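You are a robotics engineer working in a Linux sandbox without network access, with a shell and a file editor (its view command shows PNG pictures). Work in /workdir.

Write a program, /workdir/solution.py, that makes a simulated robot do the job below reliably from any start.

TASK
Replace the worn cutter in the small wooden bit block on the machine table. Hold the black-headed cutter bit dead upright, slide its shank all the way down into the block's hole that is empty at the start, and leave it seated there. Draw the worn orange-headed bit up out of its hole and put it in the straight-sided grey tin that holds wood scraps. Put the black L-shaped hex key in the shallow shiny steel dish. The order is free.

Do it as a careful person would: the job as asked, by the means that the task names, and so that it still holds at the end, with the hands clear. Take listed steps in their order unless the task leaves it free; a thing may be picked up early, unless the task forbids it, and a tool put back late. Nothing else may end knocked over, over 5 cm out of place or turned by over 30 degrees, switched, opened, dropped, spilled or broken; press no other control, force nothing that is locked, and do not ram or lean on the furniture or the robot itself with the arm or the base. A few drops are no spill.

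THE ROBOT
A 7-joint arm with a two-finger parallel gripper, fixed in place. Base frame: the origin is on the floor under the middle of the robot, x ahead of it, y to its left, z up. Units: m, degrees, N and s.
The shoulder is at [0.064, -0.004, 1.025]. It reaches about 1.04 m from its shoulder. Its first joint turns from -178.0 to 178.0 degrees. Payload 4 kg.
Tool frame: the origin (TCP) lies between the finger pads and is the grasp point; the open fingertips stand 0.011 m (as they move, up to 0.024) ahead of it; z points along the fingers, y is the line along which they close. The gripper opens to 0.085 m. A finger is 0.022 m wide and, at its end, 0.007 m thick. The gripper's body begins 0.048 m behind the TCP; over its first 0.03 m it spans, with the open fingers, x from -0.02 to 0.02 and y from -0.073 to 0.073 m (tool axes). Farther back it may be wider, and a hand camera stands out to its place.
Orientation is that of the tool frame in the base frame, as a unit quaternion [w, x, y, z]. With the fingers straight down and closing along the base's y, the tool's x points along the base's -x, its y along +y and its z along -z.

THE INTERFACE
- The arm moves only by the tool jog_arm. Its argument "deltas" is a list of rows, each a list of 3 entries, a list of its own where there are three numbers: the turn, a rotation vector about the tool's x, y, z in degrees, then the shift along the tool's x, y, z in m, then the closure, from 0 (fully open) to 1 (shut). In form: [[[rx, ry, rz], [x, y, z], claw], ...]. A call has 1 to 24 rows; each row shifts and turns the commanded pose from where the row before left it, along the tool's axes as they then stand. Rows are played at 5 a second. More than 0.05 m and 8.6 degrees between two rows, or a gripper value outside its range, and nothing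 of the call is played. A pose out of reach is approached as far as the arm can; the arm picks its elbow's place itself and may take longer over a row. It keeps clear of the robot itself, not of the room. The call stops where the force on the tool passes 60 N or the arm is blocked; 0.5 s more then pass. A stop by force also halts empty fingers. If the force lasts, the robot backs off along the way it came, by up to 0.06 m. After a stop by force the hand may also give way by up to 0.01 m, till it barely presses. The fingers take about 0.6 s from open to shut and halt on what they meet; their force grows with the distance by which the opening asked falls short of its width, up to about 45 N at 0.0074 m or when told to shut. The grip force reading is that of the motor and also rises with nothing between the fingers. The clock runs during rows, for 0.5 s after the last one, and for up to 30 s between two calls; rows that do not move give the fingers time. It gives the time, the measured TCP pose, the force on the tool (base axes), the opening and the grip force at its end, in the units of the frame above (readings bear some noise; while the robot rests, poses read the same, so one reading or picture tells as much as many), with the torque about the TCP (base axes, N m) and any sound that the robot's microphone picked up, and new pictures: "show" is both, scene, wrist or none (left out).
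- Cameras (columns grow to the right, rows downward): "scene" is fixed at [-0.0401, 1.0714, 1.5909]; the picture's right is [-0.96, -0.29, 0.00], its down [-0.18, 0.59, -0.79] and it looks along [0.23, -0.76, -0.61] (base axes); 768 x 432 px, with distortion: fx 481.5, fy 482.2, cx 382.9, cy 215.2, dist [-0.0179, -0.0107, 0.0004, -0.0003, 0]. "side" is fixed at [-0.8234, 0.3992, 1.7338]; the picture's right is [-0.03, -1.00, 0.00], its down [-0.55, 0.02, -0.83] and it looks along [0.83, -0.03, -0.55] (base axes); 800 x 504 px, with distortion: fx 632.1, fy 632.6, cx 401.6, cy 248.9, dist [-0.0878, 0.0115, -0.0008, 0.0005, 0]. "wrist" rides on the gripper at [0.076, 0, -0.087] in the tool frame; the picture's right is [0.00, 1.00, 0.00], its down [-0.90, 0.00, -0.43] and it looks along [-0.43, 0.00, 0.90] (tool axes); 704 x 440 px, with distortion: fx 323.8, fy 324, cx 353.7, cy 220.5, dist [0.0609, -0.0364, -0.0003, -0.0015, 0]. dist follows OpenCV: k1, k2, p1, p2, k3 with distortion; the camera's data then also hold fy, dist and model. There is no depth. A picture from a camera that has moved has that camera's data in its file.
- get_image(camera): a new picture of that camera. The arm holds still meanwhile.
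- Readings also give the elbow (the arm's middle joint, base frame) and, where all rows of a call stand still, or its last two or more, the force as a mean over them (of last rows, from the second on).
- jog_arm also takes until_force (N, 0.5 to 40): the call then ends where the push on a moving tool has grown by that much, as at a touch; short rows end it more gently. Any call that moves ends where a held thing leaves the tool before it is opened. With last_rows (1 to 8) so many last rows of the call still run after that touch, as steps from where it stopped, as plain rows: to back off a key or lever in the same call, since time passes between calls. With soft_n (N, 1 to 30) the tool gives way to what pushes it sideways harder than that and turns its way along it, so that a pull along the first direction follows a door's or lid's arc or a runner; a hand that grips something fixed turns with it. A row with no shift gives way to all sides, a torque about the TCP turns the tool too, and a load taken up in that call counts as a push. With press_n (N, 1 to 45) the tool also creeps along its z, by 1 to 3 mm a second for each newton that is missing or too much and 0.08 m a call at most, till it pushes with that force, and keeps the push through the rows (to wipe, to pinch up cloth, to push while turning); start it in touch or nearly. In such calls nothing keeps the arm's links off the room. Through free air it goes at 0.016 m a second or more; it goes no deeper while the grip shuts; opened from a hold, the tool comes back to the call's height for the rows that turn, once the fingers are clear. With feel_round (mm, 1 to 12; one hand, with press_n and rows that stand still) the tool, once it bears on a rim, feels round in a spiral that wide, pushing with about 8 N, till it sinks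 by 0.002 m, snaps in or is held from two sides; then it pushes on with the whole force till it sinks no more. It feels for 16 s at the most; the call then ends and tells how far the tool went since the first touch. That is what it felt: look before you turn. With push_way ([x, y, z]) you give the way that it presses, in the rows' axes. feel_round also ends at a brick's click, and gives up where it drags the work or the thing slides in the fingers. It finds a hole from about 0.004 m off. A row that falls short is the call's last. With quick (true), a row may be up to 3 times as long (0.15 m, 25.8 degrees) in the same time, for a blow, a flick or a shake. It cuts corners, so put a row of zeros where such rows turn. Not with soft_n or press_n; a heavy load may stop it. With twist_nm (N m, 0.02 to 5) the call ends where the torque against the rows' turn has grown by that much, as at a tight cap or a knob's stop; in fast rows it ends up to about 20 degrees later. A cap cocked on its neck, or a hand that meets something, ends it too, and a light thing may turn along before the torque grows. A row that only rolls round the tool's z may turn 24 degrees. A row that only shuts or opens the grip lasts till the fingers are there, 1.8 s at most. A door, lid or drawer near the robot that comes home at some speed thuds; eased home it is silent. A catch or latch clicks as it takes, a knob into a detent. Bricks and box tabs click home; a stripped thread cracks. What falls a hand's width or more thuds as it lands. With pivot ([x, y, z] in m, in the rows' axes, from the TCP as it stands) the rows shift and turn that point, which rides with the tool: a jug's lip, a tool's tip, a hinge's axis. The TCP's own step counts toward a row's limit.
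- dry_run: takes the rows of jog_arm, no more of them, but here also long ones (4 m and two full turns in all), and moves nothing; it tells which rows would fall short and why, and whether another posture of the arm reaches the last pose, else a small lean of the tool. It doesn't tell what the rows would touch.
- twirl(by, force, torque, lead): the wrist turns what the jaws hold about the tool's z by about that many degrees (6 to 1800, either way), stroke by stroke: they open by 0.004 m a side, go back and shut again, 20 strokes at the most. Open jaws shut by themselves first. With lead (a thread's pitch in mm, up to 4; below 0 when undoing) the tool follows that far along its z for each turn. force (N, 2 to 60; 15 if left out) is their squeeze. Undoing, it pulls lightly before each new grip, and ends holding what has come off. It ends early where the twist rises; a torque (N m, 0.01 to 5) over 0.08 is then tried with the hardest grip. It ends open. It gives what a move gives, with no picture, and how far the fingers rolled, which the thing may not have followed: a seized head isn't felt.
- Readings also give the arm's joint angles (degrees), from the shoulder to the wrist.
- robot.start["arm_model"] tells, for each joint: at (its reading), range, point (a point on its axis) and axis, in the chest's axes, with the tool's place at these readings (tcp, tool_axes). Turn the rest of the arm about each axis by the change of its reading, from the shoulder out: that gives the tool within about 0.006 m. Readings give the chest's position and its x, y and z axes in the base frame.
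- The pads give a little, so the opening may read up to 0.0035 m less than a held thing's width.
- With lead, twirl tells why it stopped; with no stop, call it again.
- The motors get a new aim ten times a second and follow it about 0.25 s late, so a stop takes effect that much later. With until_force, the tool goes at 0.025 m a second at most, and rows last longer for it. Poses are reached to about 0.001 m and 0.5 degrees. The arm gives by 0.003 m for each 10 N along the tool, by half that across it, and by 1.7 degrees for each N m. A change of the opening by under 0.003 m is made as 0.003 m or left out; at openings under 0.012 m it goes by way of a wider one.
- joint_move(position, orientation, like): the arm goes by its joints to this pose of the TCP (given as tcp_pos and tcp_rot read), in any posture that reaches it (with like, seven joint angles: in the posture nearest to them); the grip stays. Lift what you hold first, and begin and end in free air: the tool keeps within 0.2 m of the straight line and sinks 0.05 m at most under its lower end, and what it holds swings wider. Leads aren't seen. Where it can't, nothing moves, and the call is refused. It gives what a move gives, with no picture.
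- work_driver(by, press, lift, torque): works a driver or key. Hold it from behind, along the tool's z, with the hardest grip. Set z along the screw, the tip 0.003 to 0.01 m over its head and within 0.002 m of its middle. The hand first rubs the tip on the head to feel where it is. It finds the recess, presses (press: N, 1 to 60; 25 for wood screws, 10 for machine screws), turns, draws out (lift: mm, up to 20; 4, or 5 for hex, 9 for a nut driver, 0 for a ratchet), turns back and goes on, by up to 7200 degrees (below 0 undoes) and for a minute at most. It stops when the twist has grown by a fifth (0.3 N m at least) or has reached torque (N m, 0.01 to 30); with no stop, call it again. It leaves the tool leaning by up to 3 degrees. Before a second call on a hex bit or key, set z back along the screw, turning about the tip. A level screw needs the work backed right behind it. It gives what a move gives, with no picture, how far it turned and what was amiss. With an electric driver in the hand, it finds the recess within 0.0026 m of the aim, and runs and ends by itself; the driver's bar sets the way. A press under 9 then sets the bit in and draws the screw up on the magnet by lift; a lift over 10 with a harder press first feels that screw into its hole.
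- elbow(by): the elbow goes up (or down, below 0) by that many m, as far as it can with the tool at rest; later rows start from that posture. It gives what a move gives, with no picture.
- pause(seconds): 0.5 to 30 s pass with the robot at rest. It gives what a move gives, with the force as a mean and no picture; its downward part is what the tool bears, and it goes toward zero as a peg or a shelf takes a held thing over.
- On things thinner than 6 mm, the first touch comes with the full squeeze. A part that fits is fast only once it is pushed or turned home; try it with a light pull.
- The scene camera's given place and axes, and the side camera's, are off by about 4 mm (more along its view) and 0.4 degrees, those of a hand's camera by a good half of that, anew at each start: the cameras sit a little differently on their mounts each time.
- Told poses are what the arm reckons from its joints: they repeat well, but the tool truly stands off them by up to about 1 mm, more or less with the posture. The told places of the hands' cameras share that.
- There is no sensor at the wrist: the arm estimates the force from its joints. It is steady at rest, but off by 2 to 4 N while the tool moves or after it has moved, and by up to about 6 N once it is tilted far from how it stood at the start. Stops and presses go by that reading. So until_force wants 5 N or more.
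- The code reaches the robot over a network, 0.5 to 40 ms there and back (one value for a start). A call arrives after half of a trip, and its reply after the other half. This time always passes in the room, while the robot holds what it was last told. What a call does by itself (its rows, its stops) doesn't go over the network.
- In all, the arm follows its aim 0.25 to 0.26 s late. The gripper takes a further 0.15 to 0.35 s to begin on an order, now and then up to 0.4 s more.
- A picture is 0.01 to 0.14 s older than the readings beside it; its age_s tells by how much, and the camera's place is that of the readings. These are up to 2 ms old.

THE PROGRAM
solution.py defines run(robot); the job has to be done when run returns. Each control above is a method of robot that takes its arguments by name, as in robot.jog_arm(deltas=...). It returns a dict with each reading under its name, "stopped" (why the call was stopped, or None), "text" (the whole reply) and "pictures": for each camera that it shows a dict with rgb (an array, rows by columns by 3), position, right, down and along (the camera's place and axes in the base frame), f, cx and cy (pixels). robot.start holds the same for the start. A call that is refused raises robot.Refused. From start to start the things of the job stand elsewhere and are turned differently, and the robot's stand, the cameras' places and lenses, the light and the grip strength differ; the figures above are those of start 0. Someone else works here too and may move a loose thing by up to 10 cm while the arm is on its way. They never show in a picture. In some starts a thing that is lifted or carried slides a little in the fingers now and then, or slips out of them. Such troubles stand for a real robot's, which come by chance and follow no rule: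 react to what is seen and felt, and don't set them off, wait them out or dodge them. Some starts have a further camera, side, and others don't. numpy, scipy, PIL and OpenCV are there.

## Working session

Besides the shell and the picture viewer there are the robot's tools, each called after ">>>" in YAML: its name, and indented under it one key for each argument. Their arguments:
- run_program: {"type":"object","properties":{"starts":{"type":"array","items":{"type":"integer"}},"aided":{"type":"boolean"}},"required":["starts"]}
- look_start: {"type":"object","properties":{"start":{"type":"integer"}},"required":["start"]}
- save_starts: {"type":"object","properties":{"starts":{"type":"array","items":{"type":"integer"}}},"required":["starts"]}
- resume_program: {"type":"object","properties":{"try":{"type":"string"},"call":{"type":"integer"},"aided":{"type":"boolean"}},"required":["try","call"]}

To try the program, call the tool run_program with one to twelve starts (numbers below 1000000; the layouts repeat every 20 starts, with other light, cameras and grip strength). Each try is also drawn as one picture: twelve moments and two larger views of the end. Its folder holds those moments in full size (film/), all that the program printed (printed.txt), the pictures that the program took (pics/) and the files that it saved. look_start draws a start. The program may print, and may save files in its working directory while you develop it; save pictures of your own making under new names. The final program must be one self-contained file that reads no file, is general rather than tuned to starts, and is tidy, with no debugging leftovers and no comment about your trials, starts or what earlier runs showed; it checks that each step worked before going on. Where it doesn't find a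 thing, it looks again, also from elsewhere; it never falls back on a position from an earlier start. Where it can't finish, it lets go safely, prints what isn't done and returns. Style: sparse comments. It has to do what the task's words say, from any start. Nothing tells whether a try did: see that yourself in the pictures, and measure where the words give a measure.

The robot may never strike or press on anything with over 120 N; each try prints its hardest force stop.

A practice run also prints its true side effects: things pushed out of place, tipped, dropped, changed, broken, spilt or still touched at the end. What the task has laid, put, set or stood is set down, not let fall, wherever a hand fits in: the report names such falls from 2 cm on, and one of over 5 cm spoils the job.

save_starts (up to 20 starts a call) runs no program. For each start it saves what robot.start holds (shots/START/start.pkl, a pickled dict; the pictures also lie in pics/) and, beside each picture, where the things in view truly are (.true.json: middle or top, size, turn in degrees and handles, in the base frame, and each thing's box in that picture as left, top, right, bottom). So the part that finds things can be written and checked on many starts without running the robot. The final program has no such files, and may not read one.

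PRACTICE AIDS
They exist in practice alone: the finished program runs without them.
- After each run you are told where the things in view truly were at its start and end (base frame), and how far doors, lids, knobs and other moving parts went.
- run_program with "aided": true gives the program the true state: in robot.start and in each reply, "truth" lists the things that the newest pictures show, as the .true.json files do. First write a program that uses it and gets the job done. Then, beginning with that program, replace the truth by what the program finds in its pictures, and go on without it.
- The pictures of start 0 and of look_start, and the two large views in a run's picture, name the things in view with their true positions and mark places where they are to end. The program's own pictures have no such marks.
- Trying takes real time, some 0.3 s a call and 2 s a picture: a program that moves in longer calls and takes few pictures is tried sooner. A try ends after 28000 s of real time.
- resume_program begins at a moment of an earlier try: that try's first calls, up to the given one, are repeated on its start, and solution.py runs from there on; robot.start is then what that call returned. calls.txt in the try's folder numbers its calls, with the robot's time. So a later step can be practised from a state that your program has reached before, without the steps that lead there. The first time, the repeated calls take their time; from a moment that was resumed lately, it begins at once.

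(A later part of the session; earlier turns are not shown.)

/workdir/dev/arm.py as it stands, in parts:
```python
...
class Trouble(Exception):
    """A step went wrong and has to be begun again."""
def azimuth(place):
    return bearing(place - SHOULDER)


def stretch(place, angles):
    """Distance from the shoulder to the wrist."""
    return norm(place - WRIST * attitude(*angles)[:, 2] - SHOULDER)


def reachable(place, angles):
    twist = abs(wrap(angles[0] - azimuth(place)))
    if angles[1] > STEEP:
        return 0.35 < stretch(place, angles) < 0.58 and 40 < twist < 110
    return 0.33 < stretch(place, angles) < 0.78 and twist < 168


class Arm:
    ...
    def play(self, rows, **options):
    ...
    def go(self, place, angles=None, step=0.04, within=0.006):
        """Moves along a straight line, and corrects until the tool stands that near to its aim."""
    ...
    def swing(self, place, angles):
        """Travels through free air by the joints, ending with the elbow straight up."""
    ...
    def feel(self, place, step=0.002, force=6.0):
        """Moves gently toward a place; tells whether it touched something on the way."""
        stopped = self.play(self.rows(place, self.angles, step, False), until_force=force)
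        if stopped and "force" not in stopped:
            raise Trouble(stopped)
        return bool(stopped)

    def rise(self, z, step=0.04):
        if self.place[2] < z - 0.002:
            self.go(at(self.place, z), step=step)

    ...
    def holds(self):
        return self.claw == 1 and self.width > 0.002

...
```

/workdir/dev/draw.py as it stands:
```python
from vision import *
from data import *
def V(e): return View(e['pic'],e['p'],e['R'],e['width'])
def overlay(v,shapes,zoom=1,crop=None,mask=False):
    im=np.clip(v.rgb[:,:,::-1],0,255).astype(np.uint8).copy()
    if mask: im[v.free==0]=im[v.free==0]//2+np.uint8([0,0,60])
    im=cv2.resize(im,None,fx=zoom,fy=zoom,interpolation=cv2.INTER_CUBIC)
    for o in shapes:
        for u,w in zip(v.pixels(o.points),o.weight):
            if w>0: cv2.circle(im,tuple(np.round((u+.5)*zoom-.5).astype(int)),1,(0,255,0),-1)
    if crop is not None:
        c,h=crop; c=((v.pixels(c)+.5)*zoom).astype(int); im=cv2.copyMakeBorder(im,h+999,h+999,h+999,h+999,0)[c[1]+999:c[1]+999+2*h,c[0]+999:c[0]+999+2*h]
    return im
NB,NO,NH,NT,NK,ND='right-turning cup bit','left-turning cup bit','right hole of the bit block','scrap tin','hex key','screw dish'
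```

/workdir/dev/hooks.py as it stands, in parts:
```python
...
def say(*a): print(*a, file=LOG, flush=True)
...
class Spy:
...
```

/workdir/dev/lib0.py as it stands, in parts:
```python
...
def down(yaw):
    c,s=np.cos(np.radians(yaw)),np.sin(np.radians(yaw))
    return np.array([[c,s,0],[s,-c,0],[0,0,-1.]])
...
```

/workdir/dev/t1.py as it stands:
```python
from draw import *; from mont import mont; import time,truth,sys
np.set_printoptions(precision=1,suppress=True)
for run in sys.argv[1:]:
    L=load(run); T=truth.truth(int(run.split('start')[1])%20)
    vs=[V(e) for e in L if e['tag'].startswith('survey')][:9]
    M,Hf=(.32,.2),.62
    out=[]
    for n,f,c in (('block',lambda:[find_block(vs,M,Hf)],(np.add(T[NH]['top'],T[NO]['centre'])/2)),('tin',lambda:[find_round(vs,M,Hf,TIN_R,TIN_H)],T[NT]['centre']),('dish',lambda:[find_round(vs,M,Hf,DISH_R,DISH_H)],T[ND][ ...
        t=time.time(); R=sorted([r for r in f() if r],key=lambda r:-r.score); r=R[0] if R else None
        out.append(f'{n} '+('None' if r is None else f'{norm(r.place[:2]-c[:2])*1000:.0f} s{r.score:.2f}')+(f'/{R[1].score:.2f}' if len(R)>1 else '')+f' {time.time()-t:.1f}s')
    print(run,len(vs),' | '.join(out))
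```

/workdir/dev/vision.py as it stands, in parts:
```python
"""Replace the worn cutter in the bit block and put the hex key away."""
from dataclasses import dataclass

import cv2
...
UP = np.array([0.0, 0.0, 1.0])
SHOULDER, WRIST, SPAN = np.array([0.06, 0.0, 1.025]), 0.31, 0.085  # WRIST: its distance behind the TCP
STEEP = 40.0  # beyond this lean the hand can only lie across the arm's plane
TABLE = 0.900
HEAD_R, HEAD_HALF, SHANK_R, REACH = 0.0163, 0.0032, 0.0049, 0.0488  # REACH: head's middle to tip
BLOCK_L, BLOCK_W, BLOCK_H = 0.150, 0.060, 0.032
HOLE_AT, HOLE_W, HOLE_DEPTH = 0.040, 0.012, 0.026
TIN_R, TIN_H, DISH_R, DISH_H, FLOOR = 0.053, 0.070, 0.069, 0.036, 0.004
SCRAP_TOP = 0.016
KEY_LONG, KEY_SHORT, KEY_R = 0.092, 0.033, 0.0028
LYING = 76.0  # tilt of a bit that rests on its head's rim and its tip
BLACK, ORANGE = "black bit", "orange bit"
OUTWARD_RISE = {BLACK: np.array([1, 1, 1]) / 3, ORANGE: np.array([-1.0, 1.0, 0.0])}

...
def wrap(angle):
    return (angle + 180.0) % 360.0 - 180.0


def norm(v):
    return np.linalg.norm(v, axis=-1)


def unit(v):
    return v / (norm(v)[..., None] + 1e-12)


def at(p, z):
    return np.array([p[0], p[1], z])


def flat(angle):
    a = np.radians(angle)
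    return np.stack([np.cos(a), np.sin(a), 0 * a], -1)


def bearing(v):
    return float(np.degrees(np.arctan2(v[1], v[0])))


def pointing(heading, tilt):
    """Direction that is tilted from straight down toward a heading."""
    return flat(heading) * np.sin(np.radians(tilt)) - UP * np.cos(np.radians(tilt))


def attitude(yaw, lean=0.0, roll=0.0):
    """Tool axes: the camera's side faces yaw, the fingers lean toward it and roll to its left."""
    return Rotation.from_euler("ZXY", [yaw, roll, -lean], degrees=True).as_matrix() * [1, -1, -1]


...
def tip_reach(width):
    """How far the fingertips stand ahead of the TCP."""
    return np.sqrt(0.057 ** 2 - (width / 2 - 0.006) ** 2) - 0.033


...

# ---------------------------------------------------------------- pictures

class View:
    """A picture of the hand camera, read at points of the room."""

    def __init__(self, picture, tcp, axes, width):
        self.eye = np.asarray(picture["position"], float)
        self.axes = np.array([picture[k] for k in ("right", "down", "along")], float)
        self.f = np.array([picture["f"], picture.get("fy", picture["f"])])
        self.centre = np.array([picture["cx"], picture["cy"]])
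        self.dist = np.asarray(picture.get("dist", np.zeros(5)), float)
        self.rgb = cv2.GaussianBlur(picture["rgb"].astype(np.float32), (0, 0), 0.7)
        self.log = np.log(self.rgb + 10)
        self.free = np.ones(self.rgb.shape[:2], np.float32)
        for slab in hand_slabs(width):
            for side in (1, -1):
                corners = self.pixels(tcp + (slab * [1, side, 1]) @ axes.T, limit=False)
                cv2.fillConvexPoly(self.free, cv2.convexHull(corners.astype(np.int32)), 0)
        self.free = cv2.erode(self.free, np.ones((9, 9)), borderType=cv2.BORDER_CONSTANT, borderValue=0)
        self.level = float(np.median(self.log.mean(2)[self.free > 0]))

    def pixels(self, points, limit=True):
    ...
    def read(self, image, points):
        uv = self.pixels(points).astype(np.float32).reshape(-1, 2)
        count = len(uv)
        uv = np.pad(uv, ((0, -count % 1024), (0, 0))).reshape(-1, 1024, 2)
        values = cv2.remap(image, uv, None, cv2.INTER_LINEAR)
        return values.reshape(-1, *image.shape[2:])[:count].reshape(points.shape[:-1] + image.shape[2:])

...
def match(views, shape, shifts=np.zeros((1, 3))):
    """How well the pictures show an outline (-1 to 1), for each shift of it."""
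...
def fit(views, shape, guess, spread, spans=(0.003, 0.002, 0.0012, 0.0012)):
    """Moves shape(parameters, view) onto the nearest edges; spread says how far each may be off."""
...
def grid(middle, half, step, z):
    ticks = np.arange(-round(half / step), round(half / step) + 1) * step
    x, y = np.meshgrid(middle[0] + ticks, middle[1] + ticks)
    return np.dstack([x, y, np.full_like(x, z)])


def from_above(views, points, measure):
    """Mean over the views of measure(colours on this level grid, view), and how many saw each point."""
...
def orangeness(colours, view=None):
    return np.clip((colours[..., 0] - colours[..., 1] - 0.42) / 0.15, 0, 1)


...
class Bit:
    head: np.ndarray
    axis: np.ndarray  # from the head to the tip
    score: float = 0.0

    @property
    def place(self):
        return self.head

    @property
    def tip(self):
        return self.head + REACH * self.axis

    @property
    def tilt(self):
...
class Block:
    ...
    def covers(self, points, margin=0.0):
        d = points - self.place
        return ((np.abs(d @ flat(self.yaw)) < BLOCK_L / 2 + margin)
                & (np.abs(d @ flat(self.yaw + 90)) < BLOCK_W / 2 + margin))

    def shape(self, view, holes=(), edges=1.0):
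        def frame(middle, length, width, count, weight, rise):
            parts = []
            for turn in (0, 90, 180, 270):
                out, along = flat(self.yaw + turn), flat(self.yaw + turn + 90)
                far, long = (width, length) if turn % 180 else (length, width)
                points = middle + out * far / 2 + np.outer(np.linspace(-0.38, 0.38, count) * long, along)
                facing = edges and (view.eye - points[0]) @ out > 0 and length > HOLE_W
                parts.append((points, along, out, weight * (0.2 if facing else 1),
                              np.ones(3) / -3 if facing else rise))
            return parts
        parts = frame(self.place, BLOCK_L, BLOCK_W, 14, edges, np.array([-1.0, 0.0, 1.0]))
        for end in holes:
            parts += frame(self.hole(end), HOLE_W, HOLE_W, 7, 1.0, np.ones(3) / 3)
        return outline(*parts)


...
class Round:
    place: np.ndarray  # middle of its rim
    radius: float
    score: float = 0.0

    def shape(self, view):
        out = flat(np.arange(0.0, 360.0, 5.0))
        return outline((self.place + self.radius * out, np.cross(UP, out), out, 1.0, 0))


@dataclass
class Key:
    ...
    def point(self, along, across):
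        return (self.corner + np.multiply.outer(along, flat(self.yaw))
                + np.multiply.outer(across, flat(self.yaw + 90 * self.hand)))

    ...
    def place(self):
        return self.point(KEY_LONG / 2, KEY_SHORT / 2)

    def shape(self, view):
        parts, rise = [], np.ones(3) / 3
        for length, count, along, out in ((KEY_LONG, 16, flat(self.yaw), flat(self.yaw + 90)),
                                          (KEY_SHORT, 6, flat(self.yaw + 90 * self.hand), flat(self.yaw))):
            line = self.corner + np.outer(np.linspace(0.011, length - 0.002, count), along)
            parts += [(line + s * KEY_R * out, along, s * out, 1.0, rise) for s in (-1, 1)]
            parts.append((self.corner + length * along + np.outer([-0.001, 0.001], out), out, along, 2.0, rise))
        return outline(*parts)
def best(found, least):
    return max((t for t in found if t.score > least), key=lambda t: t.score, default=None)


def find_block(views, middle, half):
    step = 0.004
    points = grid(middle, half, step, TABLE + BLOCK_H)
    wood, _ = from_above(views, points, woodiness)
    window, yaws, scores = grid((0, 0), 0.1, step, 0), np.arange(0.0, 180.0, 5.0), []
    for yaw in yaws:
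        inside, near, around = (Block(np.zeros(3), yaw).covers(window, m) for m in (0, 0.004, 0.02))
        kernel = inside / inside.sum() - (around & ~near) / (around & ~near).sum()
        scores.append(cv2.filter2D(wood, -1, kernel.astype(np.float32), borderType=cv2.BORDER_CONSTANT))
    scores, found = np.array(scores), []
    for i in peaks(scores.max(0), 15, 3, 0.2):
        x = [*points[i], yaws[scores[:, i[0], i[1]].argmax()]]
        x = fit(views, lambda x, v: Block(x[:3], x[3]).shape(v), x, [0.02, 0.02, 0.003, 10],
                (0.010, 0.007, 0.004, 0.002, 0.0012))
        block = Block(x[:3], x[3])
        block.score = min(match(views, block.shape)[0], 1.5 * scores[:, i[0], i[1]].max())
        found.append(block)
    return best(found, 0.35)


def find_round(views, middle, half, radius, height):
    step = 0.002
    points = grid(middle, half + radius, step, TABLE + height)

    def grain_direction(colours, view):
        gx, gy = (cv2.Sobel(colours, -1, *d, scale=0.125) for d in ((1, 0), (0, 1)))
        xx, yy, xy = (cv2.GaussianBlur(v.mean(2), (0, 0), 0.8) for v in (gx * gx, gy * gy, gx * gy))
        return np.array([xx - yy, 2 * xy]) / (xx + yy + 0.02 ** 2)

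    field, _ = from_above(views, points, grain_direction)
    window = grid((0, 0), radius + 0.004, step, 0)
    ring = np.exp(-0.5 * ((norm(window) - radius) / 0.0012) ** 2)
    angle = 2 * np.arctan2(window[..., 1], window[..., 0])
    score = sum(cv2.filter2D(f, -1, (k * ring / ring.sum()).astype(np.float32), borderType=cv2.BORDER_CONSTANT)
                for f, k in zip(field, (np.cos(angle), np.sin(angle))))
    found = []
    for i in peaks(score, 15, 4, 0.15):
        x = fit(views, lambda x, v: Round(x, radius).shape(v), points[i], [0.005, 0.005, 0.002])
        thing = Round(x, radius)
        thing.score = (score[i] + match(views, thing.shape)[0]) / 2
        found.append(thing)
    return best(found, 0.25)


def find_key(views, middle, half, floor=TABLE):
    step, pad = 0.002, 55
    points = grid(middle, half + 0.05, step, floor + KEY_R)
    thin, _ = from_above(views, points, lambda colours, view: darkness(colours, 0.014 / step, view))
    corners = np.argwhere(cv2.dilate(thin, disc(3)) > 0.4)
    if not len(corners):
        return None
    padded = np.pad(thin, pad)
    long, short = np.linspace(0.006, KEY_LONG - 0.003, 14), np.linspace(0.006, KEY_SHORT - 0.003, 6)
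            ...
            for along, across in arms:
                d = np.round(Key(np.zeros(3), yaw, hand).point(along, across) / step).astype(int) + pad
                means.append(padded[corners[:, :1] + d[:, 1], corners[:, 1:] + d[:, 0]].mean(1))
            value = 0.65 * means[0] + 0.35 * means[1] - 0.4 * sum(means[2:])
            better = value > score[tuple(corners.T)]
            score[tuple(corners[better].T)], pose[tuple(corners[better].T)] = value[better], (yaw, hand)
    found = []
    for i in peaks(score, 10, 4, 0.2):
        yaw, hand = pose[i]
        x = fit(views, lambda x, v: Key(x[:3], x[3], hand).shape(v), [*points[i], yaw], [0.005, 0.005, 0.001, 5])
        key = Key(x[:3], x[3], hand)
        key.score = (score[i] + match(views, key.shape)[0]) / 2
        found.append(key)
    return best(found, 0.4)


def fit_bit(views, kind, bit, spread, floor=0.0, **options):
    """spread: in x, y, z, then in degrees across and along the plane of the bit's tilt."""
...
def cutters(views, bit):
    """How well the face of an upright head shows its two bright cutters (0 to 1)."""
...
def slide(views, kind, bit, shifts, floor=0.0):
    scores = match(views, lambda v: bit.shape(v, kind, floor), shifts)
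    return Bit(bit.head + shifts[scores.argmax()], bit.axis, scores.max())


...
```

View /workdir/dev/m.jpg

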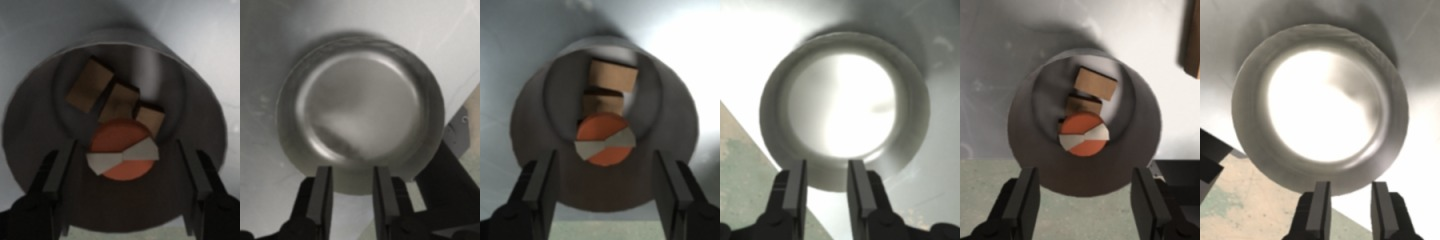

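```bash
cd /workdir/dev; python3 - <<'E'
s=open('vision.py').read()
s=s.replace('from dataclasses import dataclass\n','from copy import copy\nfrom dataclasses import dataclass, field\nfrom itertools import product\n')
s=s.replace('''BLACK, ORANGE = "black bit", "orange bit"
''','''BLACK, ORANGE, KEY, BLOCK, TIN, DISH = "black bit", "orange bit", "hex key", "bit block", "tin", "dish"
''')
s=s.replace('''STEEP = 40.0''','''HOVER = 1.08
STEEP = 40.0''')
s=s.replace('''

# ---------------------------------------------------------------- pictures
''','''

def hand_points(width):
    """Points in and on the gripper, its camera and the wrist, in tool axes."""
    steps = [(1 - t, t) for t in np.linspace(0, 1, 5)]
    mix = np.array([np.einsum("i,j,k->ijk", *shares).ravel() for shares in product(steps, repeat=3)])
    fingers = [mix @ slab * [1, side, 1] for slab in hand_slabs(width) for side in (1, -1)]
    ring = flat(np.arange(0.0, 360.0, 15.0))
    body = [np.interp(back, [0.11, 0.14, 0.22, 0.26], [0.039, 0.052, 0.052, 0.068]) * ring - back * UP
            for back in np.arange(0.065, 0.38, 0.015)]
    camera = list(product((0.055, 0.075, 0.095), (-0.025, 0, 0.025), (-0.08, -0.11)))
    return np.vstack(fingers + body + [camera])


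# ---------------------------------------------------------------- pictures
''')
s=s.replace('''        for slab in hand_slabs(width):
            for side in (1, -1):
                corners = self.pixels(tcp + (slab * [1, side, 1]) @ axes.T, limit=False)
                cv2.fillConvexPoly(self.free, cv2.convexHull(corners.astype(np.int32)), 0)
        self.free = cv2.erode(self.free, np.ones((9, 9)), borderType=cv2.BORDER_CONSTANT, borderValue=0)
        self.level = float(np.median(self.log.mean(2)[self.free > 0]))
''','''        self.free = self.without(*(tcp + (slab * [1, side, 1]) @ axes.T
                                   for slab in hand_slabs(width) for side in (1, -1))).free
        usual = self.log[self.free > 0]
        self.level = float(np.median(usual.mean(1)))
        self.log -= np.median(usual - usual.mean(1, keepdims=True), axis=0)

    def without(self, *bodies):
        """This view, less what these convex bodies hide."""
        free, view = np.ones_like(self.free), copy(self)
        for points in bodies:
            cv2.fillConvexPoly(free, cv2.convexHull(self.pixels(points, limit=False).astype(np.int32)), 0)
        view.free = self.free * cv2.erode(free, np.ones((9, 9)), borderType=cv2.BORDER_CONSTANT, borderValue=0)
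        return view
''')
s=s.replace("(colours[..., 0] - colours[..., 1] - 0.42) / 0.15","(colours[..., 0] - colours[..., 1] - 0.35) / 0.12")
s=s.replace('''    @property
    def leeway(self):''','''    def body(self):
        side = flat(bearing(self.axis) + 90)
        turns = np.radians(np.arange(0.0, 360.0, 20.0))[:, None]
        ring = np.cos(turns) * side + np.sin(turns) * np.cross(self.axis, side)
        rings = [(-HEAD_HALF - 0.002, HEAD_R), (HEAD_HALF, HEAD_R), (REACH / 2, SHANK_R), (REACH, SHANK_R)]
        return np.vstack([self.head + station * self.axis + radius * ring for station, radius in rings])

    def height(self, points, margin):
        posts = [(self.head, HEAD_R, 0.005 + 0.012 * np.sin(np.radians(self.tilt)))]
        posts += [(self.head + s * self.axis, SHANK_R, SHANK_R) for s in np.linspace(0.015, REACH, 6)]
        return np.max([(apart(points, p) < radius + margin) * (p[2] + up) for p, radius, up in posts], 0)

    @property
    def leeway(self):''')
s=s.replace('''    def shape(self, view, holes=(), edges=1.0):''','''    def height(self, points, margin):
        return self.covers(points, margin) * (TABLE + BLOCK_H)

    def shape(self, view, holes=(), edges=1.0):''')
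s=s.replace('''    radius: float
    score: float = 0.0
''','''    radius: float
    score: float = 0.0
    scraps: np.ndarray = field(default_factory=lambda: np.zeros((0, 3)))  # from its middle

    def height(self, points, margin):
        floor_radius, rim = (TIN_R - 0.002, TIN_H) if self.radius == TIN_R else (DISH_FLOOR_R, DISH_H)
        distance = apart(points, self.place)
        return (distance < self.radius + margin) * (TABLE + np.where(distance < floor_radius - margin, FLOOR, rim))
''')
s=s.replace("SCRAP_TOP = 0.016","DISH_FLOOR_R, SCRAP_TOP = 0.056, 0.016")
s=s.replace('''        return self.point(KEY_LONG / 2, KEY_SHORT / 2)
''','''        return self.point(KEY_LONG / 2, KEY_SHORT / 2)

    def body(self):
        long, short = np.linspace(0.004, KEY_LONG, 16), np.linspace(0.004, KEY_SHORT, 6)
        return np.vstack([self.point(long, 0 * long), self.point(0 * short, short)]) - KEY_R * UP

    def height(self, points, margin):
        return (apart(points[:, None], self.body()).min(1) < KEY_R + margin) * (self.corner[2] + KEY_R)
''')
s=s.replace('''def at(p, z):''','''def apart(a, b):
    """Level distance."""
    return norm((a - b)[..., :2])


def at(p, z):''')
s=s.replace("    field, _ = from_above(views, points, grain_direction)","    directions, _ = from_above(views, points, grain_direction)").replace("zip(field, (np.cos","zip(directions, (np.cos")
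s=s.replace('''        x = [*points[i], yaws[scores[:, i[0], i[1]].argmax()]]
        x = fit(views, lambda x, v: Block(x[:3], x[3]).shape(v), x, [0.02, 0.02, 0.003, 10],
                (0.010, 0.007, 0.004, 0.002, 0.0012))
        block = Block(x[:3], x[3])
        block.score = min(match(views, block.shape)[0], 1.5 * scores[:, i[0], i[1]].max())
        found.append(block)
    return best(found, 0.35)
''','''        block = fit_block(views, Block(points[i], yaws[scores[:, i[0], i[1]].argmax()]))
        block.score = min(block.score, 1.5 * scores[:, i[0], i[1]].max())
        found.append(block)
    return best(found, 0.35)
''')
s=s.replace('''def find_block(''','''def fit_block(views, block, holes=()):
    x = fit(views, lambda x, v: Block(x[:3], x[3]).shape(v, holes), [*block.place, block.yaw],
            [0.02, 0.02, 0.003, 10], (0.010, 0.007, 0.004, 0.002, 0.0012, 0.0012)[2 * bool(holes):])
    block = Block(x[:3], x[3])
    block.score = match(views, block.shape)[0]
    return block


def fit_hole(view, block):
    """The middle of the hole for the new bit, or None where the picture doesn't show it."""
    x = fit([view], lambda x, v: Block(at(x, block.place[2]), block.yaw).shape(v, (1,), 0), block.place[:2],
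            [0.001, 0.001], (0.0015, 0.001, 0.001))
    block = Block(at(x, block.place[2]), block.yaw)
    return block.hole(1) if match([view], lambda v: block.shape(v, (1,), 0))[0] > 0.4 else None


def find_block(''')
s=s.replace('''        yaw, hand = pose[i]
        x = fit(views, lambda x, v: Key(x[:3], x[3], hand).shape(v), [*points[i], yaw], [0.005, 0.005, 0.001, 5])
        key = Key(x[:3], x[3], hand)
        key.score = (score[i] + match(views, key.shape)[0]) / 2
        found.append(key)
''','''        key = fit_key(views, Key(points[i], *pose[i]))
        key.score = (score[i] + key.score) / 2
        found.append(key)
''')
s=s.replace('''def find_key(''','''def fit_key(views, key):
    x = fit(views, lambda x, v: Key(x[:3], x[3], key.hand).shape(v), [*key.corner, key.yaw],
            [0.005, 0.005, 0.001, 5])
    key = Key(x[:3], x[3], key.hand)
    key.score = match(views, key.shape)[0]
    return key


def find_key(''')
s+='''

def held_bit(view, kind, guess, axes):
    """The bit between the fingers, which may have slid or turned about the line that they close along."""
    ticks = np.arange(-0.012, 0.0121, 0.002)
    shifts = np.array(list(product(ticks, (-0.002, 0, 0.002), ticks))) @ axes.T
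    tried = [slide([view], kind, Bit(guess.head, Rotation.from_rotvec(turn * axes[:, 1]).apply(guess.axis)), shifts)
             for turn in np.radians(np.arange(-40, 41, 4))]
    tried = [guess] + sorted(tried, key=lambda b: -b.score)[:3]
    return best([fit_bit([view], kind, bit, [0.004, 0.004, 0.004, 4, 4], spans=(0.003, 0.002, 0.001, 0.0008, 0.0008))
                 for bit in tried], 0.35)
'''
open('vision.py','w').write(s)
E
cat > job.py <<'E'


# ---------------------------------------------------------------- grips

@dataclass
class Grip:
    place: np.ndarray
    angles: tuple
    opening: float
    width: float
    cost: float = 0.0


def key_grips(key):
    grips = []
    for along, across in ((0.036, 0), (0.024, 0), (0.05, 0), (0.065, 0), (0.08, 0), (0, 0.022)):
        place = key.point(along, across) + (tip_reach(0.02) - KEY_R) * UP
        grips += [Grip(place, (key.yaw + 90 * bool(across) + turn, 0, 0), 0.02, 2 * KEY_R, 8 * abs(along - 0.036))
                  for turn in (0, 180)]
    return grips


def bit_grips(bit, leans):
    """Ways to take a bit; an upright one is taken with one of these leans, the first if possible."""
    yaws = range(0, 360, 10)
    if bit.tilt < 10:
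        return [Grip(bit.head - 0.009 * pointing(yaw, lean), (yaw, lean, 0), 0.054, 2 * HEAD_R, 0.5 * rank)
                for rank, lean in enumerate(leans) for yaw in yaws]
    if bit.tilt > 170:
        return [Grip(bit.tip + 0.009 * UP, (yaw, 0, 0), 0.034, 2 * SHANK_R) for yaw in yaws]

    # Held by its rim with the camera away from the tip, a lying bit can be turned upright in the hand.
    heading, shank = bearing(bit.axis), bit.head + 0.03 * bit.axis
    grips = [Grip(bit.head + 0.011 * UP, (heading + turn, 0, 0), opening, 2 * HEAD_R, cost + narrow)
             for turn, cost in ((180, 0.0), (0, 1.0)) for opening, narrow in ((0.052, 0.0), (0.043, 0.15))]
    grips += [Grip(shank + 0.018 * UP, (heading + turn, 0, 0), 0.026, 2 * SHANK_R, 1.4) for turn in (0, 180)]
    return grips + [Grip(bit.head + 0.002 * bit.axis + 0.031 * UP, (heading + turn, 0, 0), 0.026, 0.008, 1.6)
                    for turn in (90, -90)]


def righting(axis):
    """The lean and roll that make this axis of the tool point straight down."""
    return float(np.degrees(np.arctan2(-axis[0], axis[2]))), float(np.degrees(np.arcsin(axis[1])))


# ---------------------------------------------------------------- the job

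class Job:
    def __init__(self, robot):
        self.arm = Arm(robot)
        self.things = {}
        self.doubts = []  # (name, place) where a close look didn't show that thing
        self.failed = []  # grips that didn't work
        self.load = None  # name of what the hand holds
        self.body = None  # its points, in tool axes
        self.bit = None  # a held bit's pose, in tool axes
        self.view = None

    # -------- finding

    def look(self):
        self.view = self.arm.look()
        if self.load:
            return self.view.without(self.arm.place + self.body @ self.arm.axes.T)
        return self.view

    def floor_at(self, point):
        """The height on which a bit stands here, and the height up to which it is hidden."""
        block = self.things.get(BLOCK)
        if block and block.covers(point):
            in_hole = min(apart(point, block.hole(end)) for end in (1, -1)) < 0.014
            return TABLE + BLOCK_H - HOLE_DEPTH * in_hole, TABLE + BLOCK_H
        dish = self.things.get(DISH)
        return TABLE + FLOOR * bool(dish and apart(point, dish.place) < DISH_R), TABLE - 0.005

    def find_bit(self, kind, views, middle, half):
        found = []
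        for search, least in ((upright_bits, 0.54), (fallen_bits, 0.45)):
            for bit in search(views, middle, half, kind, self.floor_at):
                bit.score -= 0.12 * sum(name == kind and apart(p, bit.head) < 0.015 for name, p in self.doubts)
                if bit.score > least:
                    found.append(bit)
            if best(found, 0.62):
                break
        return best(found, 0.0)

    def find(self, name, views, middle, half):
        if name == BLOCK:
            thing = find_block(views, middle, half + 0.06)
            if thing and not self.faces_its_way(thing, views):
                thing.yaw += 180
        elif name in (TIN, DISH):
            other = self.things.get(DISH if name == TIN else TIN)
            thing = find_round(views, middle, half, *((TIN_R, TIN_H) if name == TIN else (DISH_R, DISH_H)))
            if thing and other and apart(thing.place, other.place) < DISH_R:
                thing = None
        elif name == KEY:
            thing = find_key(views, middle, half)
        else:
            thing = self.find_bit(name, views, middle, half)
        if thing:
            self.things[name] = thing
        return thing

    def faces_its_way(self, block, views):
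        if BLOCK in self.things:
            return abs(wrap(block.yaw - self.things[BLOCK].yaw)) < 90

        def emptiness(end):
            head = grid(block.hole(end), 0.012, 0.002, block.place[2] + REACH - HOLE_DEPTH + HEAD_HALF)
            return match(views, lambda v: block.shape(v, (end,), 0))[0] - from_above(views, head, orangeness)[0].mean()
        return emptiness(1) > emptiness(-1)

    def survey(self, names, shift=0.0):
        """Looks over all that the arm can reach, along a near and a far arc."""
        near = [(0.42 + shift, 1.22, 12, a, a) for a in (-25, 0, 25, 48, 70)]
        far = [(0.50, 1.24 - shift, 34, a, 1.2 * a + 300 * shift) for a in (68, 42, 16, -10)]
        if azimuth(self.arm.place) > 30:
            near, far = near[::-1], far[::-1]
        views = []
        for radius, z, lean, side, yaw in near + far:
            try:
                self.travel(at(radius * flat(side), z), (yaw, lean, 0))
            except Trouble:
                continue
            views.append(self.look())
        return views and [name for name in names if self.find(name, views, (0.32, 0.2), 0.62)]

    def vantages(self, place):
        for distance, shift in ((0.19, (0, 0)), (0.25, (-0.05, 0)), (0.22, (0, 0.07)), (0.22, (0.03, -0.07))):
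            side = azimuth(place)
            target = at(place, TABLE + 0.01) + shift[0] * flat(side) + shift[1] * flat(side + 90)
            poses = [(target - distance * pointing(side, lean), (side, lean, 0)) for lean in (0, 12, 24, 36)]
            yield from [pose for pose in poses if reachable(*pose)][:1]

    def locate(self, name):
        """Finds a thing from close by, looking from elsewhere and then everywhere if it isn't there."""
        for shift in (None, 0.0, 0.04):
            known = name in self.things if shift is None else self.survey([name], shift)
            if not known:
                continue
            for pose in list(self.vantages(self.things[name].place)):
                self.travel(*pose)
                before = self.things[name].place
                thing = self.find(name, [self.look()], before, 0.17)
                if thing and (name not in (TIN, DISH, BLOCK) or apart(thing.place, before) < 0.03):
                    return thing
                if thing:
                    self.travel(*next(self.vantages(thing.place), pose))
                    return self.find(name, [self.look()], thing.place, 0.17) or thing
            self.doubts.append((name, self.things[name].place))
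        raise Trouble(f"the {name} is nowhere to be seen")

    # -------- room

    def ground(self, points, margin, skip=None):
        heights = [thing.height(points, margin) for name, thing in self.things.items() if name not in (skip, self.load)]
        return np.max([np.zeros(len(points)), *heights], 0)

    def lowest(self, place, angles, points, margin, skip=None):
        """How low the TCP may be here before these points of the tool come near a thing."""
        spots = at(place, 0) + points @ attitude(*angles).T
        return (self.ground(spots, margin, skip) - spots[:, 2]).max()

    def crowding(self, place, angles, opening, skip=None):
        hand = hand_points(opening)
        for cost, margin in ((0.0, 0.025), (0.1, 0.012), (0.3, 0.006), (0.7, 0.002)):
            if self.lowest(place, angles, hand, margin, skip) < place[2] - 0.002:
                return cost
        return 3.0

    def effort(self, place, angles):
        twist = wrap(angles[0] - azimuth(place))
        bend = 4 * abs(stretch(place, angles) - 0.39) if angles[1] > STEEP else abs(twist) / 1500
        return bend + abs(twist - self.arm.twist) / 2000

    def poses(self, anchor, target, lean, roll=0.0):
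        """Poses within reach that bring this point of the tool to the target."""
        for yaw in range(0, 360, 5):
            angles = (yaw, lean, roll)
            place = target - attitude(*angles) @ anchor
            if reachable(place, angles) and reachable(place + 0.07 * UP, angles):
                yield place, angles

    # -------- moving

    def withdraw(self):
        arm = self.arm
        heights = [z for z in np.arange(arm.place[2], HOVER + 0.01, 0.01)
                   if stretch(at(arm.place, z), arm.angles) < 0.79]
        arm.rise(max(heights, default=0.0))
        if arm.angles[1] > STEEP:
            arm.go(arm.place, (arm.angles[0], 0, 0))

    def travel(self, place, angles):
        self.withdraw()
        self.arm.swing(place, angles)

    def carry(self, place, angles):
        """Takes the load there, no higher than the things on the way demand."""
        arm = self.arm
        way = np.linspace(arm.place, place, 20)
        level = (angles[0], 0, 0) if max(angles[1], arm.angles[1]) > STEEP else angles
        hang = max(-(self.body @ attitude(*a)[2]).min() for a in (arm.angles, level, angles))
        z = max(self.ground(way, 0.07).max() + 0.014, TABLE + 0.03) + hang
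        arm.rise(z, step=0.015)
        if arm.angles[1] > STEEP:
            arm.go(arm.place, (arm.angles[0], 0, 0))
        arm.go(at(place, max(z, place[2])), level, step=0.03)
        if angles[1] > STEEP or z > place[2]:
            arm.go(place, angles)

    # -------- taking and leaving

    def grips(self, name, thing, leans):
        return key_grips(thing) if name == KEY else bit_grips(thing, leans)

    def choose(self, name, grips):
        def cost(i):
            g = grips[i]
            tried = sum(norm(g.place - f.place) < 0.008 and abs(wrap(g.angles[0] - f.angles[0])) < 35
                        for f in self.failed)
            return g.cost + self.effort(g.place, g.angles) + self.crowding(g.place, g.angles, g.opening, name) + tried
        options = [i for i, g in enumerate(grips)
                   if reachable(g.place, g.angles) and reachable(g.place + 0.05 * UP, g.angles)]
        if not options or cost(min(options, key=cost)) > 5:
            raise Trouble(f"the hand can't get at the {name}")
        return min(options, key=cost)

    def confirm(self, name, thing):
        """The thing's pose in a new picture, if it still lies there."""
        view = self.look()
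        if name == KEY:
            now = fit_key([view], thing)
        else:
            rim = self.floor_at(thing.head)[1]
            now = slide([view], name, thing, grid((0, 0), 0.005, 0.001, 0).reshape(-1, 3), rim)
            now = fit_bit([view], name, now, thing.leeway, rim)
            if now.tilt < 10:
                now.score = max(now.score, cutters([view], now) - 0.25)
        if now.score < 0.4:
            self.doubts.append((name, thing.place))
            raise Trouble(f"the {name} isn't where it was")
        self.things[name] = now
        return now

    def pick(self, name, leans=(0, 12, 24)):
        arm = self.arm
        thing = self.locate(name)
        grips = self.grips(name, thing, leans)
        choice = self.choose(name, grips)
        grip = grips[choice]
        above = max(self.lowest(grip.place, grip.angles, hand_points(w), 0.015) + 0.012 for w in (SPAN, grip.opening))
        above = at(grip.place, max(above, grip.place[2] + 0.035))
        heights = [z for z in np.arange(above[2], HOVER, 0.01) if reachable(at(above, z), grip.angles)]
        arm.grip(SPAN)
        self.travel(at(above, max(heights, default=above[2])), grip.angles)
        arm.go(above, grip.angles)

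        thing = self.confirm(name, thing)
        grip = self.grips(name, thing, leans)[choice]
        self.failed.append(grip)
        arm.grip(grip.opening)
        arm.go(at(grip.place, above[2]), grip.angles, within=0.001)
        if arm.feel(grip.place + 0.008 * UP, step=0.004) or name != KEY and arm.feel(grip.place):
            raise Trouble(f"the fingers met something above the {name}")
        if name == KEY:
            arm.feel(grip.place - 0.005 * UP)
            if arm.place[2] > grip.place[2] + 0.004:
                raise Trouble("the fingers didn't get down beside the hex key")
            arm.play([[[0, 0, 0], [0, 0, 0.001], arm.claw]])
        arm.grip(0)
        if not (arm.holds() and abs(arm.width - grip.width) < 0.004):
            arm.grip(grip.opening)
            raise Trouble(f"the fingers missed the {name}")
        self.failed.pop()
        self.load, self.body = name, (thing.body() - arm.place) @ arm.axes
        if name != KEY:
            self.take_note(thing)
        arm.rise(arm.place[2] + (0.03 if self.floor_at(thing.place)[1] > TABLE else 0.012), step=0.006)
        self.check_hold()

    def take_note(self, bit):
        arm = self.arm
        self.bit = Bit((bit.head - arm.place) @ arm.axes, bit.axis @ arm.axes)
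        self.body = self.bit.body()

    def check_hold(self):
        if not self.arm.holds():
            raise Trouble(f"the {self.load} slipped out of the fingers")

    def measure_bit(self):
        """The held bit's pose in the newest picture."""
        arm = self.arm
        self.check_hold()
        bit = held_bit(self.view, self.load, Bit(arm.place + arm.axes @ self.bit.head, arm.axes @ self.bit.axis),
                       arm.axes)
        if not bit:
            raise Trouble(f"the {self.load} can't be made out between the fingers")
        self.take_note(bit)
        return bit

    def release(self):
        """Opens the fingers, and notes where the load was left."""
        arm = self.arm
        middle = arm.place + arm.axes @ self.body.mean(0)
        if self.load == KEY:
            key = self.things[KEY]
            self.things[KEY] = Key(key.corner + at(middle - key.place, 0), key.yaw, key.hand)
        else:
            self.things[self.load] = Bit(arm.place + arm.axes @ self.bit.head, arm.axes @ self.bit.axis)
        self.load = None
        arm.grip(arm.width + 0.011)

    def set_down(self, rest, deepest):
        """Lowers the load till it bears on something, and leaves it there."""
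        arm = self.arm
        for z, step in ((rest + 0.016, 0.005), (deepest, 0.002)):
            if arm.feel(at(arm.place, max(z, deepest)), step):
                if arm.place[2] > max(rest + 0.018, deepest + 0.008):
                    raise Trouble(f"the {self.load} met something on its way down")
                arm.play([[[0, 0, 0], (0.0007 * arm.axes[2]).tolist(), arm.claw]])
                break
        self.check_hold()
        self.release()
        arm.rise(arm.place[2] + 0.03, step=0.01)

    def put_aside(self):
        """Sets the load down on a free part of the table, in a way that it can be taken from anew."""
        arm, middle = self.arm, self.body.mean(0)
        lean = 0.0 if self.load == KEY else righting(self.bit.axis)[0]
        lean = 66.0 if abs(lean) > 150 else lean if -30 < lean < STEEP else 0.0
        ends = [self.things[name].place for name in (BLOCK, DISH) if name in self.things] or [arm.place]
        spots = np.linspace(ends[0], ends[-1], 17)
        tight = sum(self.ground(spots, margin) > 0 for margin in (0.02, 0.035, 0.05, 0.065, 0.08))
        spot = spots[np.argmin(tight + 3 * apart(spots, arm.place))]
        hang = -(self.body @ attitude(0, lean)[2]).min()

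        def cost(pose):
            place, angles = at(pose[0], TABLE + hang), pose[1]
            awkward = self.load != KEY and abs(wrap(bearing(attitude(*angles) @ self.bit.axis) - azimuth(spot))) < 50
            return self.effort(place, angles) + self.crowding(place, angles, arm.width + 0.011) + awkward
        poses = list(self.poses(middle, at(spot, TABLE + 0.02), lean))
        place, angles = min(poses, key=cost, default=(arm.place, arm.angles))
        above = self.lowest(place, angles, hand_points(arm.width), 0.02) + 0.02
        self.carry(at(place, max(above, TABLE + hang + 0.05)), angles)
        self.set_down(TABLE + hang, TABLE + hang - 0.015)

    def recover(self):
        arm = self.arm
        try:
            if self.load and arm.holds():
                self.put_aside()
        except Trouble:
            if arm.holds():
                arm.feel(at(arm.place, TABLE), step=0.003)
        if self.load:
            self.release()
        self.withdraw()

    # -------- tin and dish

    def plan_into(self, vessel):
        """The pose that sets the load deepest into the vessel, where it will rest, and the hand's limit."""
        hand, plans = hand_points(self.arm.width + 0.011), []
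        hand = hand[hand[:, 2] > -0.15]
        upright = 0.0 if self.load == KEY else righting(self.bit.axis)[0]
        leans = [0] if self.load == KEY else {0, 12, 24, 36, round(np.clip(upright, -20, LYING))}
        shifts = [np.zeros(3)] + [r * flat(a) for r in (0.012, 0.023) for a in range(0, 360, 30)]
        for lean in leans:
            for place, angles in list(self.poses(np.zeros(3), vessel.place, lean))[::2]:
                axes = attitude(*angles)
                body, fingers = self.body @ axes.T, hand @ axes.T
                centre = at(cv2.minEnclosingCircle(body[:, :2].astype(np.float32))[0], 0)
                for shift in shifts:
                    place = at(vessel.place + shift - centre, 0)
                    floor = vessel.height(place + body, 0.004)
                    gaps = apart((shift - centre + body)[:, None], vessel.scraps).min(1, initial=1.0)
                    floor = np.maximum(floor, (gaps < 0.003) * (TABLE + SCRAP_TOP))
                    rest = (floor - body[:, 2]).max()
                    limit = (vessel.height(place + fingers, 0.004) - fingers[:, 2]).max()
                    bottom = max(rest, limit) + body[:, 2].min() + 3 * max(limit - rest, 0)
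                    cost = 50 * bottom + 8 * norm(shift) + abs(lean - upright) / 60 + self.effort(vessel.place, angles)
                    plans.append((cost, place, angles, rest, limit))
        if not plans:
            raise Trouble(f"the {self.load} can't be taken that far")
        return min(plans, key=lambda plan: plan[0])[1:]

    def stow(self, name):
        for _ in range(4):
            before = self.things[name]
            place, angles, rest, limit = self.plan_into(before)
            hang = max(-(self.body @ attitude(*angles)[2]).min(), 0.03)
            self.carry(at(place, max(before.place[2] + hang, limit) + 0.015), angles)
            now = self.find(name, [self.look()], before.place, 0.13) or self.locate(name)
            now.scraps = before.scraps
            if apart(now.place, before.place) < 0.012 and apart(self.arm.place, place) < 0.01:
                self.arm.go(at(place + now.place - before.place, self.arm.place[2]), angles, within=0.001)
                return self.set_down(rest, max(rest - 0.008, limit - 0.001))
        raise Trouble(f"the {name} doesn't stay in view")

    def worn_bit_done(self):
        tin = self.locate(TIN)
        floor = grid(tin.place, 0.04, 0.002, TABLE + SCRAP_TOP)
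        tin.scraps = (floor - tin.place)[from_above([self.view], floor, woodiness)[0] > 0.3]
        inside = grid(tin.place, TIN_R, 0.002, TABLE + 0.045)
        orange = from_above([self.view], inside, orangeness)[0] * (apart(inside, tin.place) < TIN_R)
        return (orange > 0.5).sum() > 12

    def stow_worn_bit(self):
        tin = self.things[TIN].place
        leans = [lean for lean in (0, 12, 24, 36) if stretch(tin + 0.08 * UP, (azimuth(tin), lean, 0)) < 0.77]
        self.pick(ORANGE, leans[:1] + [0, 12, 24])
        self.stow(TIN)

    def key_done(self):
        dish = self.locate(DISH)
        key = find_key([self.view], dish.place, 0.05, TABLE + FLOOR + 0.001)
        return bool(key) and apart(key.place, dish.place) < 0.03

    def stow_key(self):
        self.pick(KEY)
        self.stow(DISH)

    # -------- the new bit

    def new_bit_done(self):
        block = self.locate(BLOCK)
        seated = Bit(block.hole(1) + (REACH - HOLE_DEPTH) * UP, -UP)
        bit = slide([self.view], BLACK, seated, grid((0, 0), 0.003, 0.001, 0).reshape(-1, 3), block.place[2])
        bit = fit_bit([self.view], BLACK, bit, [0.003, 0.003, 0.006, 0.3, 0.3], block.place[2])
        return bit.score > 0.3 and cutters([self.view], bit) > 0.5 and bit.head[2] < seated.head[2] + 0.007

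    def insertable(self):
        lean, roll = righting(self.bit.axis)
        return (-25 < lean < 9 or 68 < lean < 84) and abs(roll) < 10  # in between, the head hides the tip

    def approach(self):
        """Brings the bit, upright, to where the whole block is in view."""
        lean, roll = righting(self.bit.axis)
        hole, width = self.things[BLOCK].hole(1), self.arm.width + 0.011
        back = 0.12 if lean > STEEP else 0.02
        poses = [(place, angles) for place, angles in self.poses(self.bit.tip, hole - HOLE_DEPTH * UP, lean, roll)
                 if reachable(place - back * flat(angles[0]), angles)]
        if not poses:
            raise Trouble("the hole is out of reach")
        place, angles = min(poses, key=lambda pose: self.effort(*pose) + self.crowding(*pose, width))
        place = place - back * flat(angles[0]) + (HOLE_DEPTH + 0.018) * UP
        clear = self.lowest(place, angles, np.vstack([self.body, hand_points(width)]), 0.015) + 0.012
        self.carry(at(place, max(place[2], clear)), angles)

    def aim(self):
        """Holds the bit upright just above the hole; gives its tip and the hole as one picture shows them."""
        arm = self.arm
        for _ in range(4):
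            self.approach()
            before, overview = self.things[BLOCK], self.look()
            self.measure_bit()
            if not self.insertable():
                raise Trouble("the black bit sits askew in the fingers")
            block = self.find(BLOCK, [overview], before.place, 0.1)
            if not block:
                self.locate(BLOCK)
            if not block or apart(block.place, before.place) > 0.03:
                continue
            for _ in range(3):
                angles = (arm.angles[0], *righting(self.bit.axis))
                away = unit(at(arm.place + arm.axes @ self.bit.tip - self.view.eye, 0))
                arm.go(block.hole(1) + 0.012 * away + 0.016 * UP - attitude(*angles) @ self.bit.tip, angles, step=0.02)
                view = self.look()
                bit = self.measure_bit()
                block = fit_block([overview, view], block, holes=(1,))
                hole = fit_hole(view, block)
                if hole is None or not self.insertable():
                    break
                self.things[BLOCK] = block
                if bit.tilt < 1.2:
                    return bit.tip, hole
        raise Trouble("the black bit can't be lined up with the hole")

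    def push_in(self, tip, hole):
        """Lowers the tip into the hole; tells whether it went down to the bottom."""
        arm = self.arm
        entry = arm.place + hole - tip
        arm.go(entry + 0.004 * UP, (arm.angles[0], *righting(self.bit.axis)), step=0.01, within=0.0004)
        if arm.feel(entry - 0.005 * UP, step=0.001):
            return False
        for force in (6.0, 10.0, 14.0):
            arm.feel(entry - (HOLE_DEPTH + 0.006) * UP, force=force)
            if arm.place[2] < entry[2] - HOLE_DEPTH + 0.003:
                return True
        return False

    def seat_new_bit(self):
        arm = self.arm
        self.pick(BLACK)
        if not self.insertable():
            return self.put_aside()
        for ahead, aside in ((0, 0), (0, 0), (1, 0), (-1, 0), (0, 1), (0, -1)):
            tip, hole = self.aim()
            above = arm.place[2]
            if self.push_in(tip, hole + 0.0008 * (ahead * flat(arm.angles[0]) + aside * flat(arm.angles[0] + 90))):
                self.check_hold()
                self.release()
                return arm.rise(above, step=0.01)
            arm.rise(above, step=0.006)
        raise Trouble("the black bit doesn't go into the hole")


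def run(robot):
    job = Job(robot)
    tasks = [("the worn bit isn't in the tin", job.worn_bit_done, job.stow_worn_bit),
             ("the new bit isn't seated", job.new_bit_done, job.seat_new_bit),
             ("the hex key isn't in the dish", job.key_done, job.stow_key)]
    job.survey([BLOCK, DISH, TIN, KEY, ORANGE, BLACK])
    undone = {}
    for tries in (4, 3, 3, 0):
        undone, acted = {}, False
        for complaint, done, work in tasks:
            undone[complaint] = "it wasn't seen there"
            for attempt in range(tries + 1):
                try:
                    if done():
                        del undone[complaint]
                        break
                    if attempt < tries:
                        acted = True
                        work()
                except Trouble as trouble:
                    undone[complaint] = str(trouble)
                    with suppress(Trouble):
                        job.recover()
        if not acted and not undone:
            break
    with suppress(Trouble):
        job.withdraw()
    for complaint, reason in undone.items():
        print(f"Not done: {complaint} ({reason}).")
    if not undone:
        print("Done: the new bit is seated, the worn bit is in the tin and the hex key is in the dish.")
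E
sed -i 's/^from copy import copy/from contextlib import suppress\nfrom copy import copy/' vision.py
cat > hooks2.py <<'E'

def brief(x):
    if isinstance(x, Bit): return f'Bit{np.round(x.head, 4)} h{bearing(x.axis):.0f} t{x.tilt:.1f} s{x.score:.2f}'
    if isinstance(x, Block): return f'Block{np.round(x.place, 4)} y{wrap(x.yaw):.1f} s{x.score:.2f}'
    if isinstance(x, Round): return f'Round{np.round(x.place, 4)} s{x.score:.2f}'
    if isinstance(x, Key): return f'Key{np.round(x.place, 4)} y{x.yaw:.0f} s{x.score:.2f}'
    if isinstance(x, (tuple, list)): return '(' + ','.join(brief(y) for y in x[:6]) + ')'
    if isinstance(x, (float, np.ndarray)): return str(np.round(x, 4))
    if isinstance(x, (str, int, bool, np.bool_)) or x is None: return str(x)
    return '.'
def traced(name):
    f = getattr(Job, name)
    def g(self, *a, **k):
        t = time.process_time()
        try: r = f(self, *a, **k)
        except Trouble as e:
            if not hasattr(e, 'told'): say('TROUBLE in', name, e); print('trouble:', str(e)[:70]); e.told = 1
            raise
        say(name, brief(a[:1]) if name != 'choose' else brief(a[1][r].angles), '->', brief(r), f'{time.process_time() - t:.1f}s')
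        if name == 'push_in' and not r: print('rim')
        if name == 'measure_bit': say('   in tool', np.round(self.bit.head * 1000, 1), np.round(righting(self.bit.axis), 1), 'tip', np.round(self.bit.tip * 1000, 1))
        return r
    setattr(Job, name, g)
for _n in 'find confirm choose pick measure_bit aim push_in plan_into set_down put_aside worn_bit_done key_done new_bit_done stow seat_new_bit'.split(): traced(_n)
_run = run
def run(robot):
    _run(Spy(robot))
E
cat > build.sh <<'E'
#!/bin/bash
cd /workdir/dev
if [ "$1" = final ]; then cat vision.py arm.py job.py > ../solution.py; else cat vision.py arm.py job.py hooks.py hooks2.py $2 > ../solution.py; fi
cat vision.py arm.py job.py > full.py; python3 -c "import full"
E
chmod +x build.sh; ./build.sh dev; python3 t1.py 008_start{0,5,9}; python3 -c "
from full import *
a=attitude(20,50,4).T@-UP; print(righting(a), hand_points(.04).shape)"
```

```text
008_start0 8 block 1 s0.76 0.6s | tin 4 s0.67 0.9s | dish 2 s0.72 0.9s | key 2 s0.78 1.3s | bit 1 s0.68/0.50 1.4s | or 1 s0.63/0.54 1.1s
008_start5 8 block 3 s0.78 0.4s | tin 4 s0.75 0.7s | dish 3 s0.83 0.8s | key 2 s0.89 1.1s | bit 3 s0.71/0.51 1.5s | or 3 s0.75 0.8s
008_start9 8 block 1 s0.77 0.5s | tin 5 s0.60 0.7s | dish 1 s0.75 0.8s | key 2 s0.83 1.2s | bit 1 s0.59/0.45 1.6s | or 1 s0.76/0.55 0.9s
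(50.00000000000001, 3.9999999999999987) (1272, 3)
```

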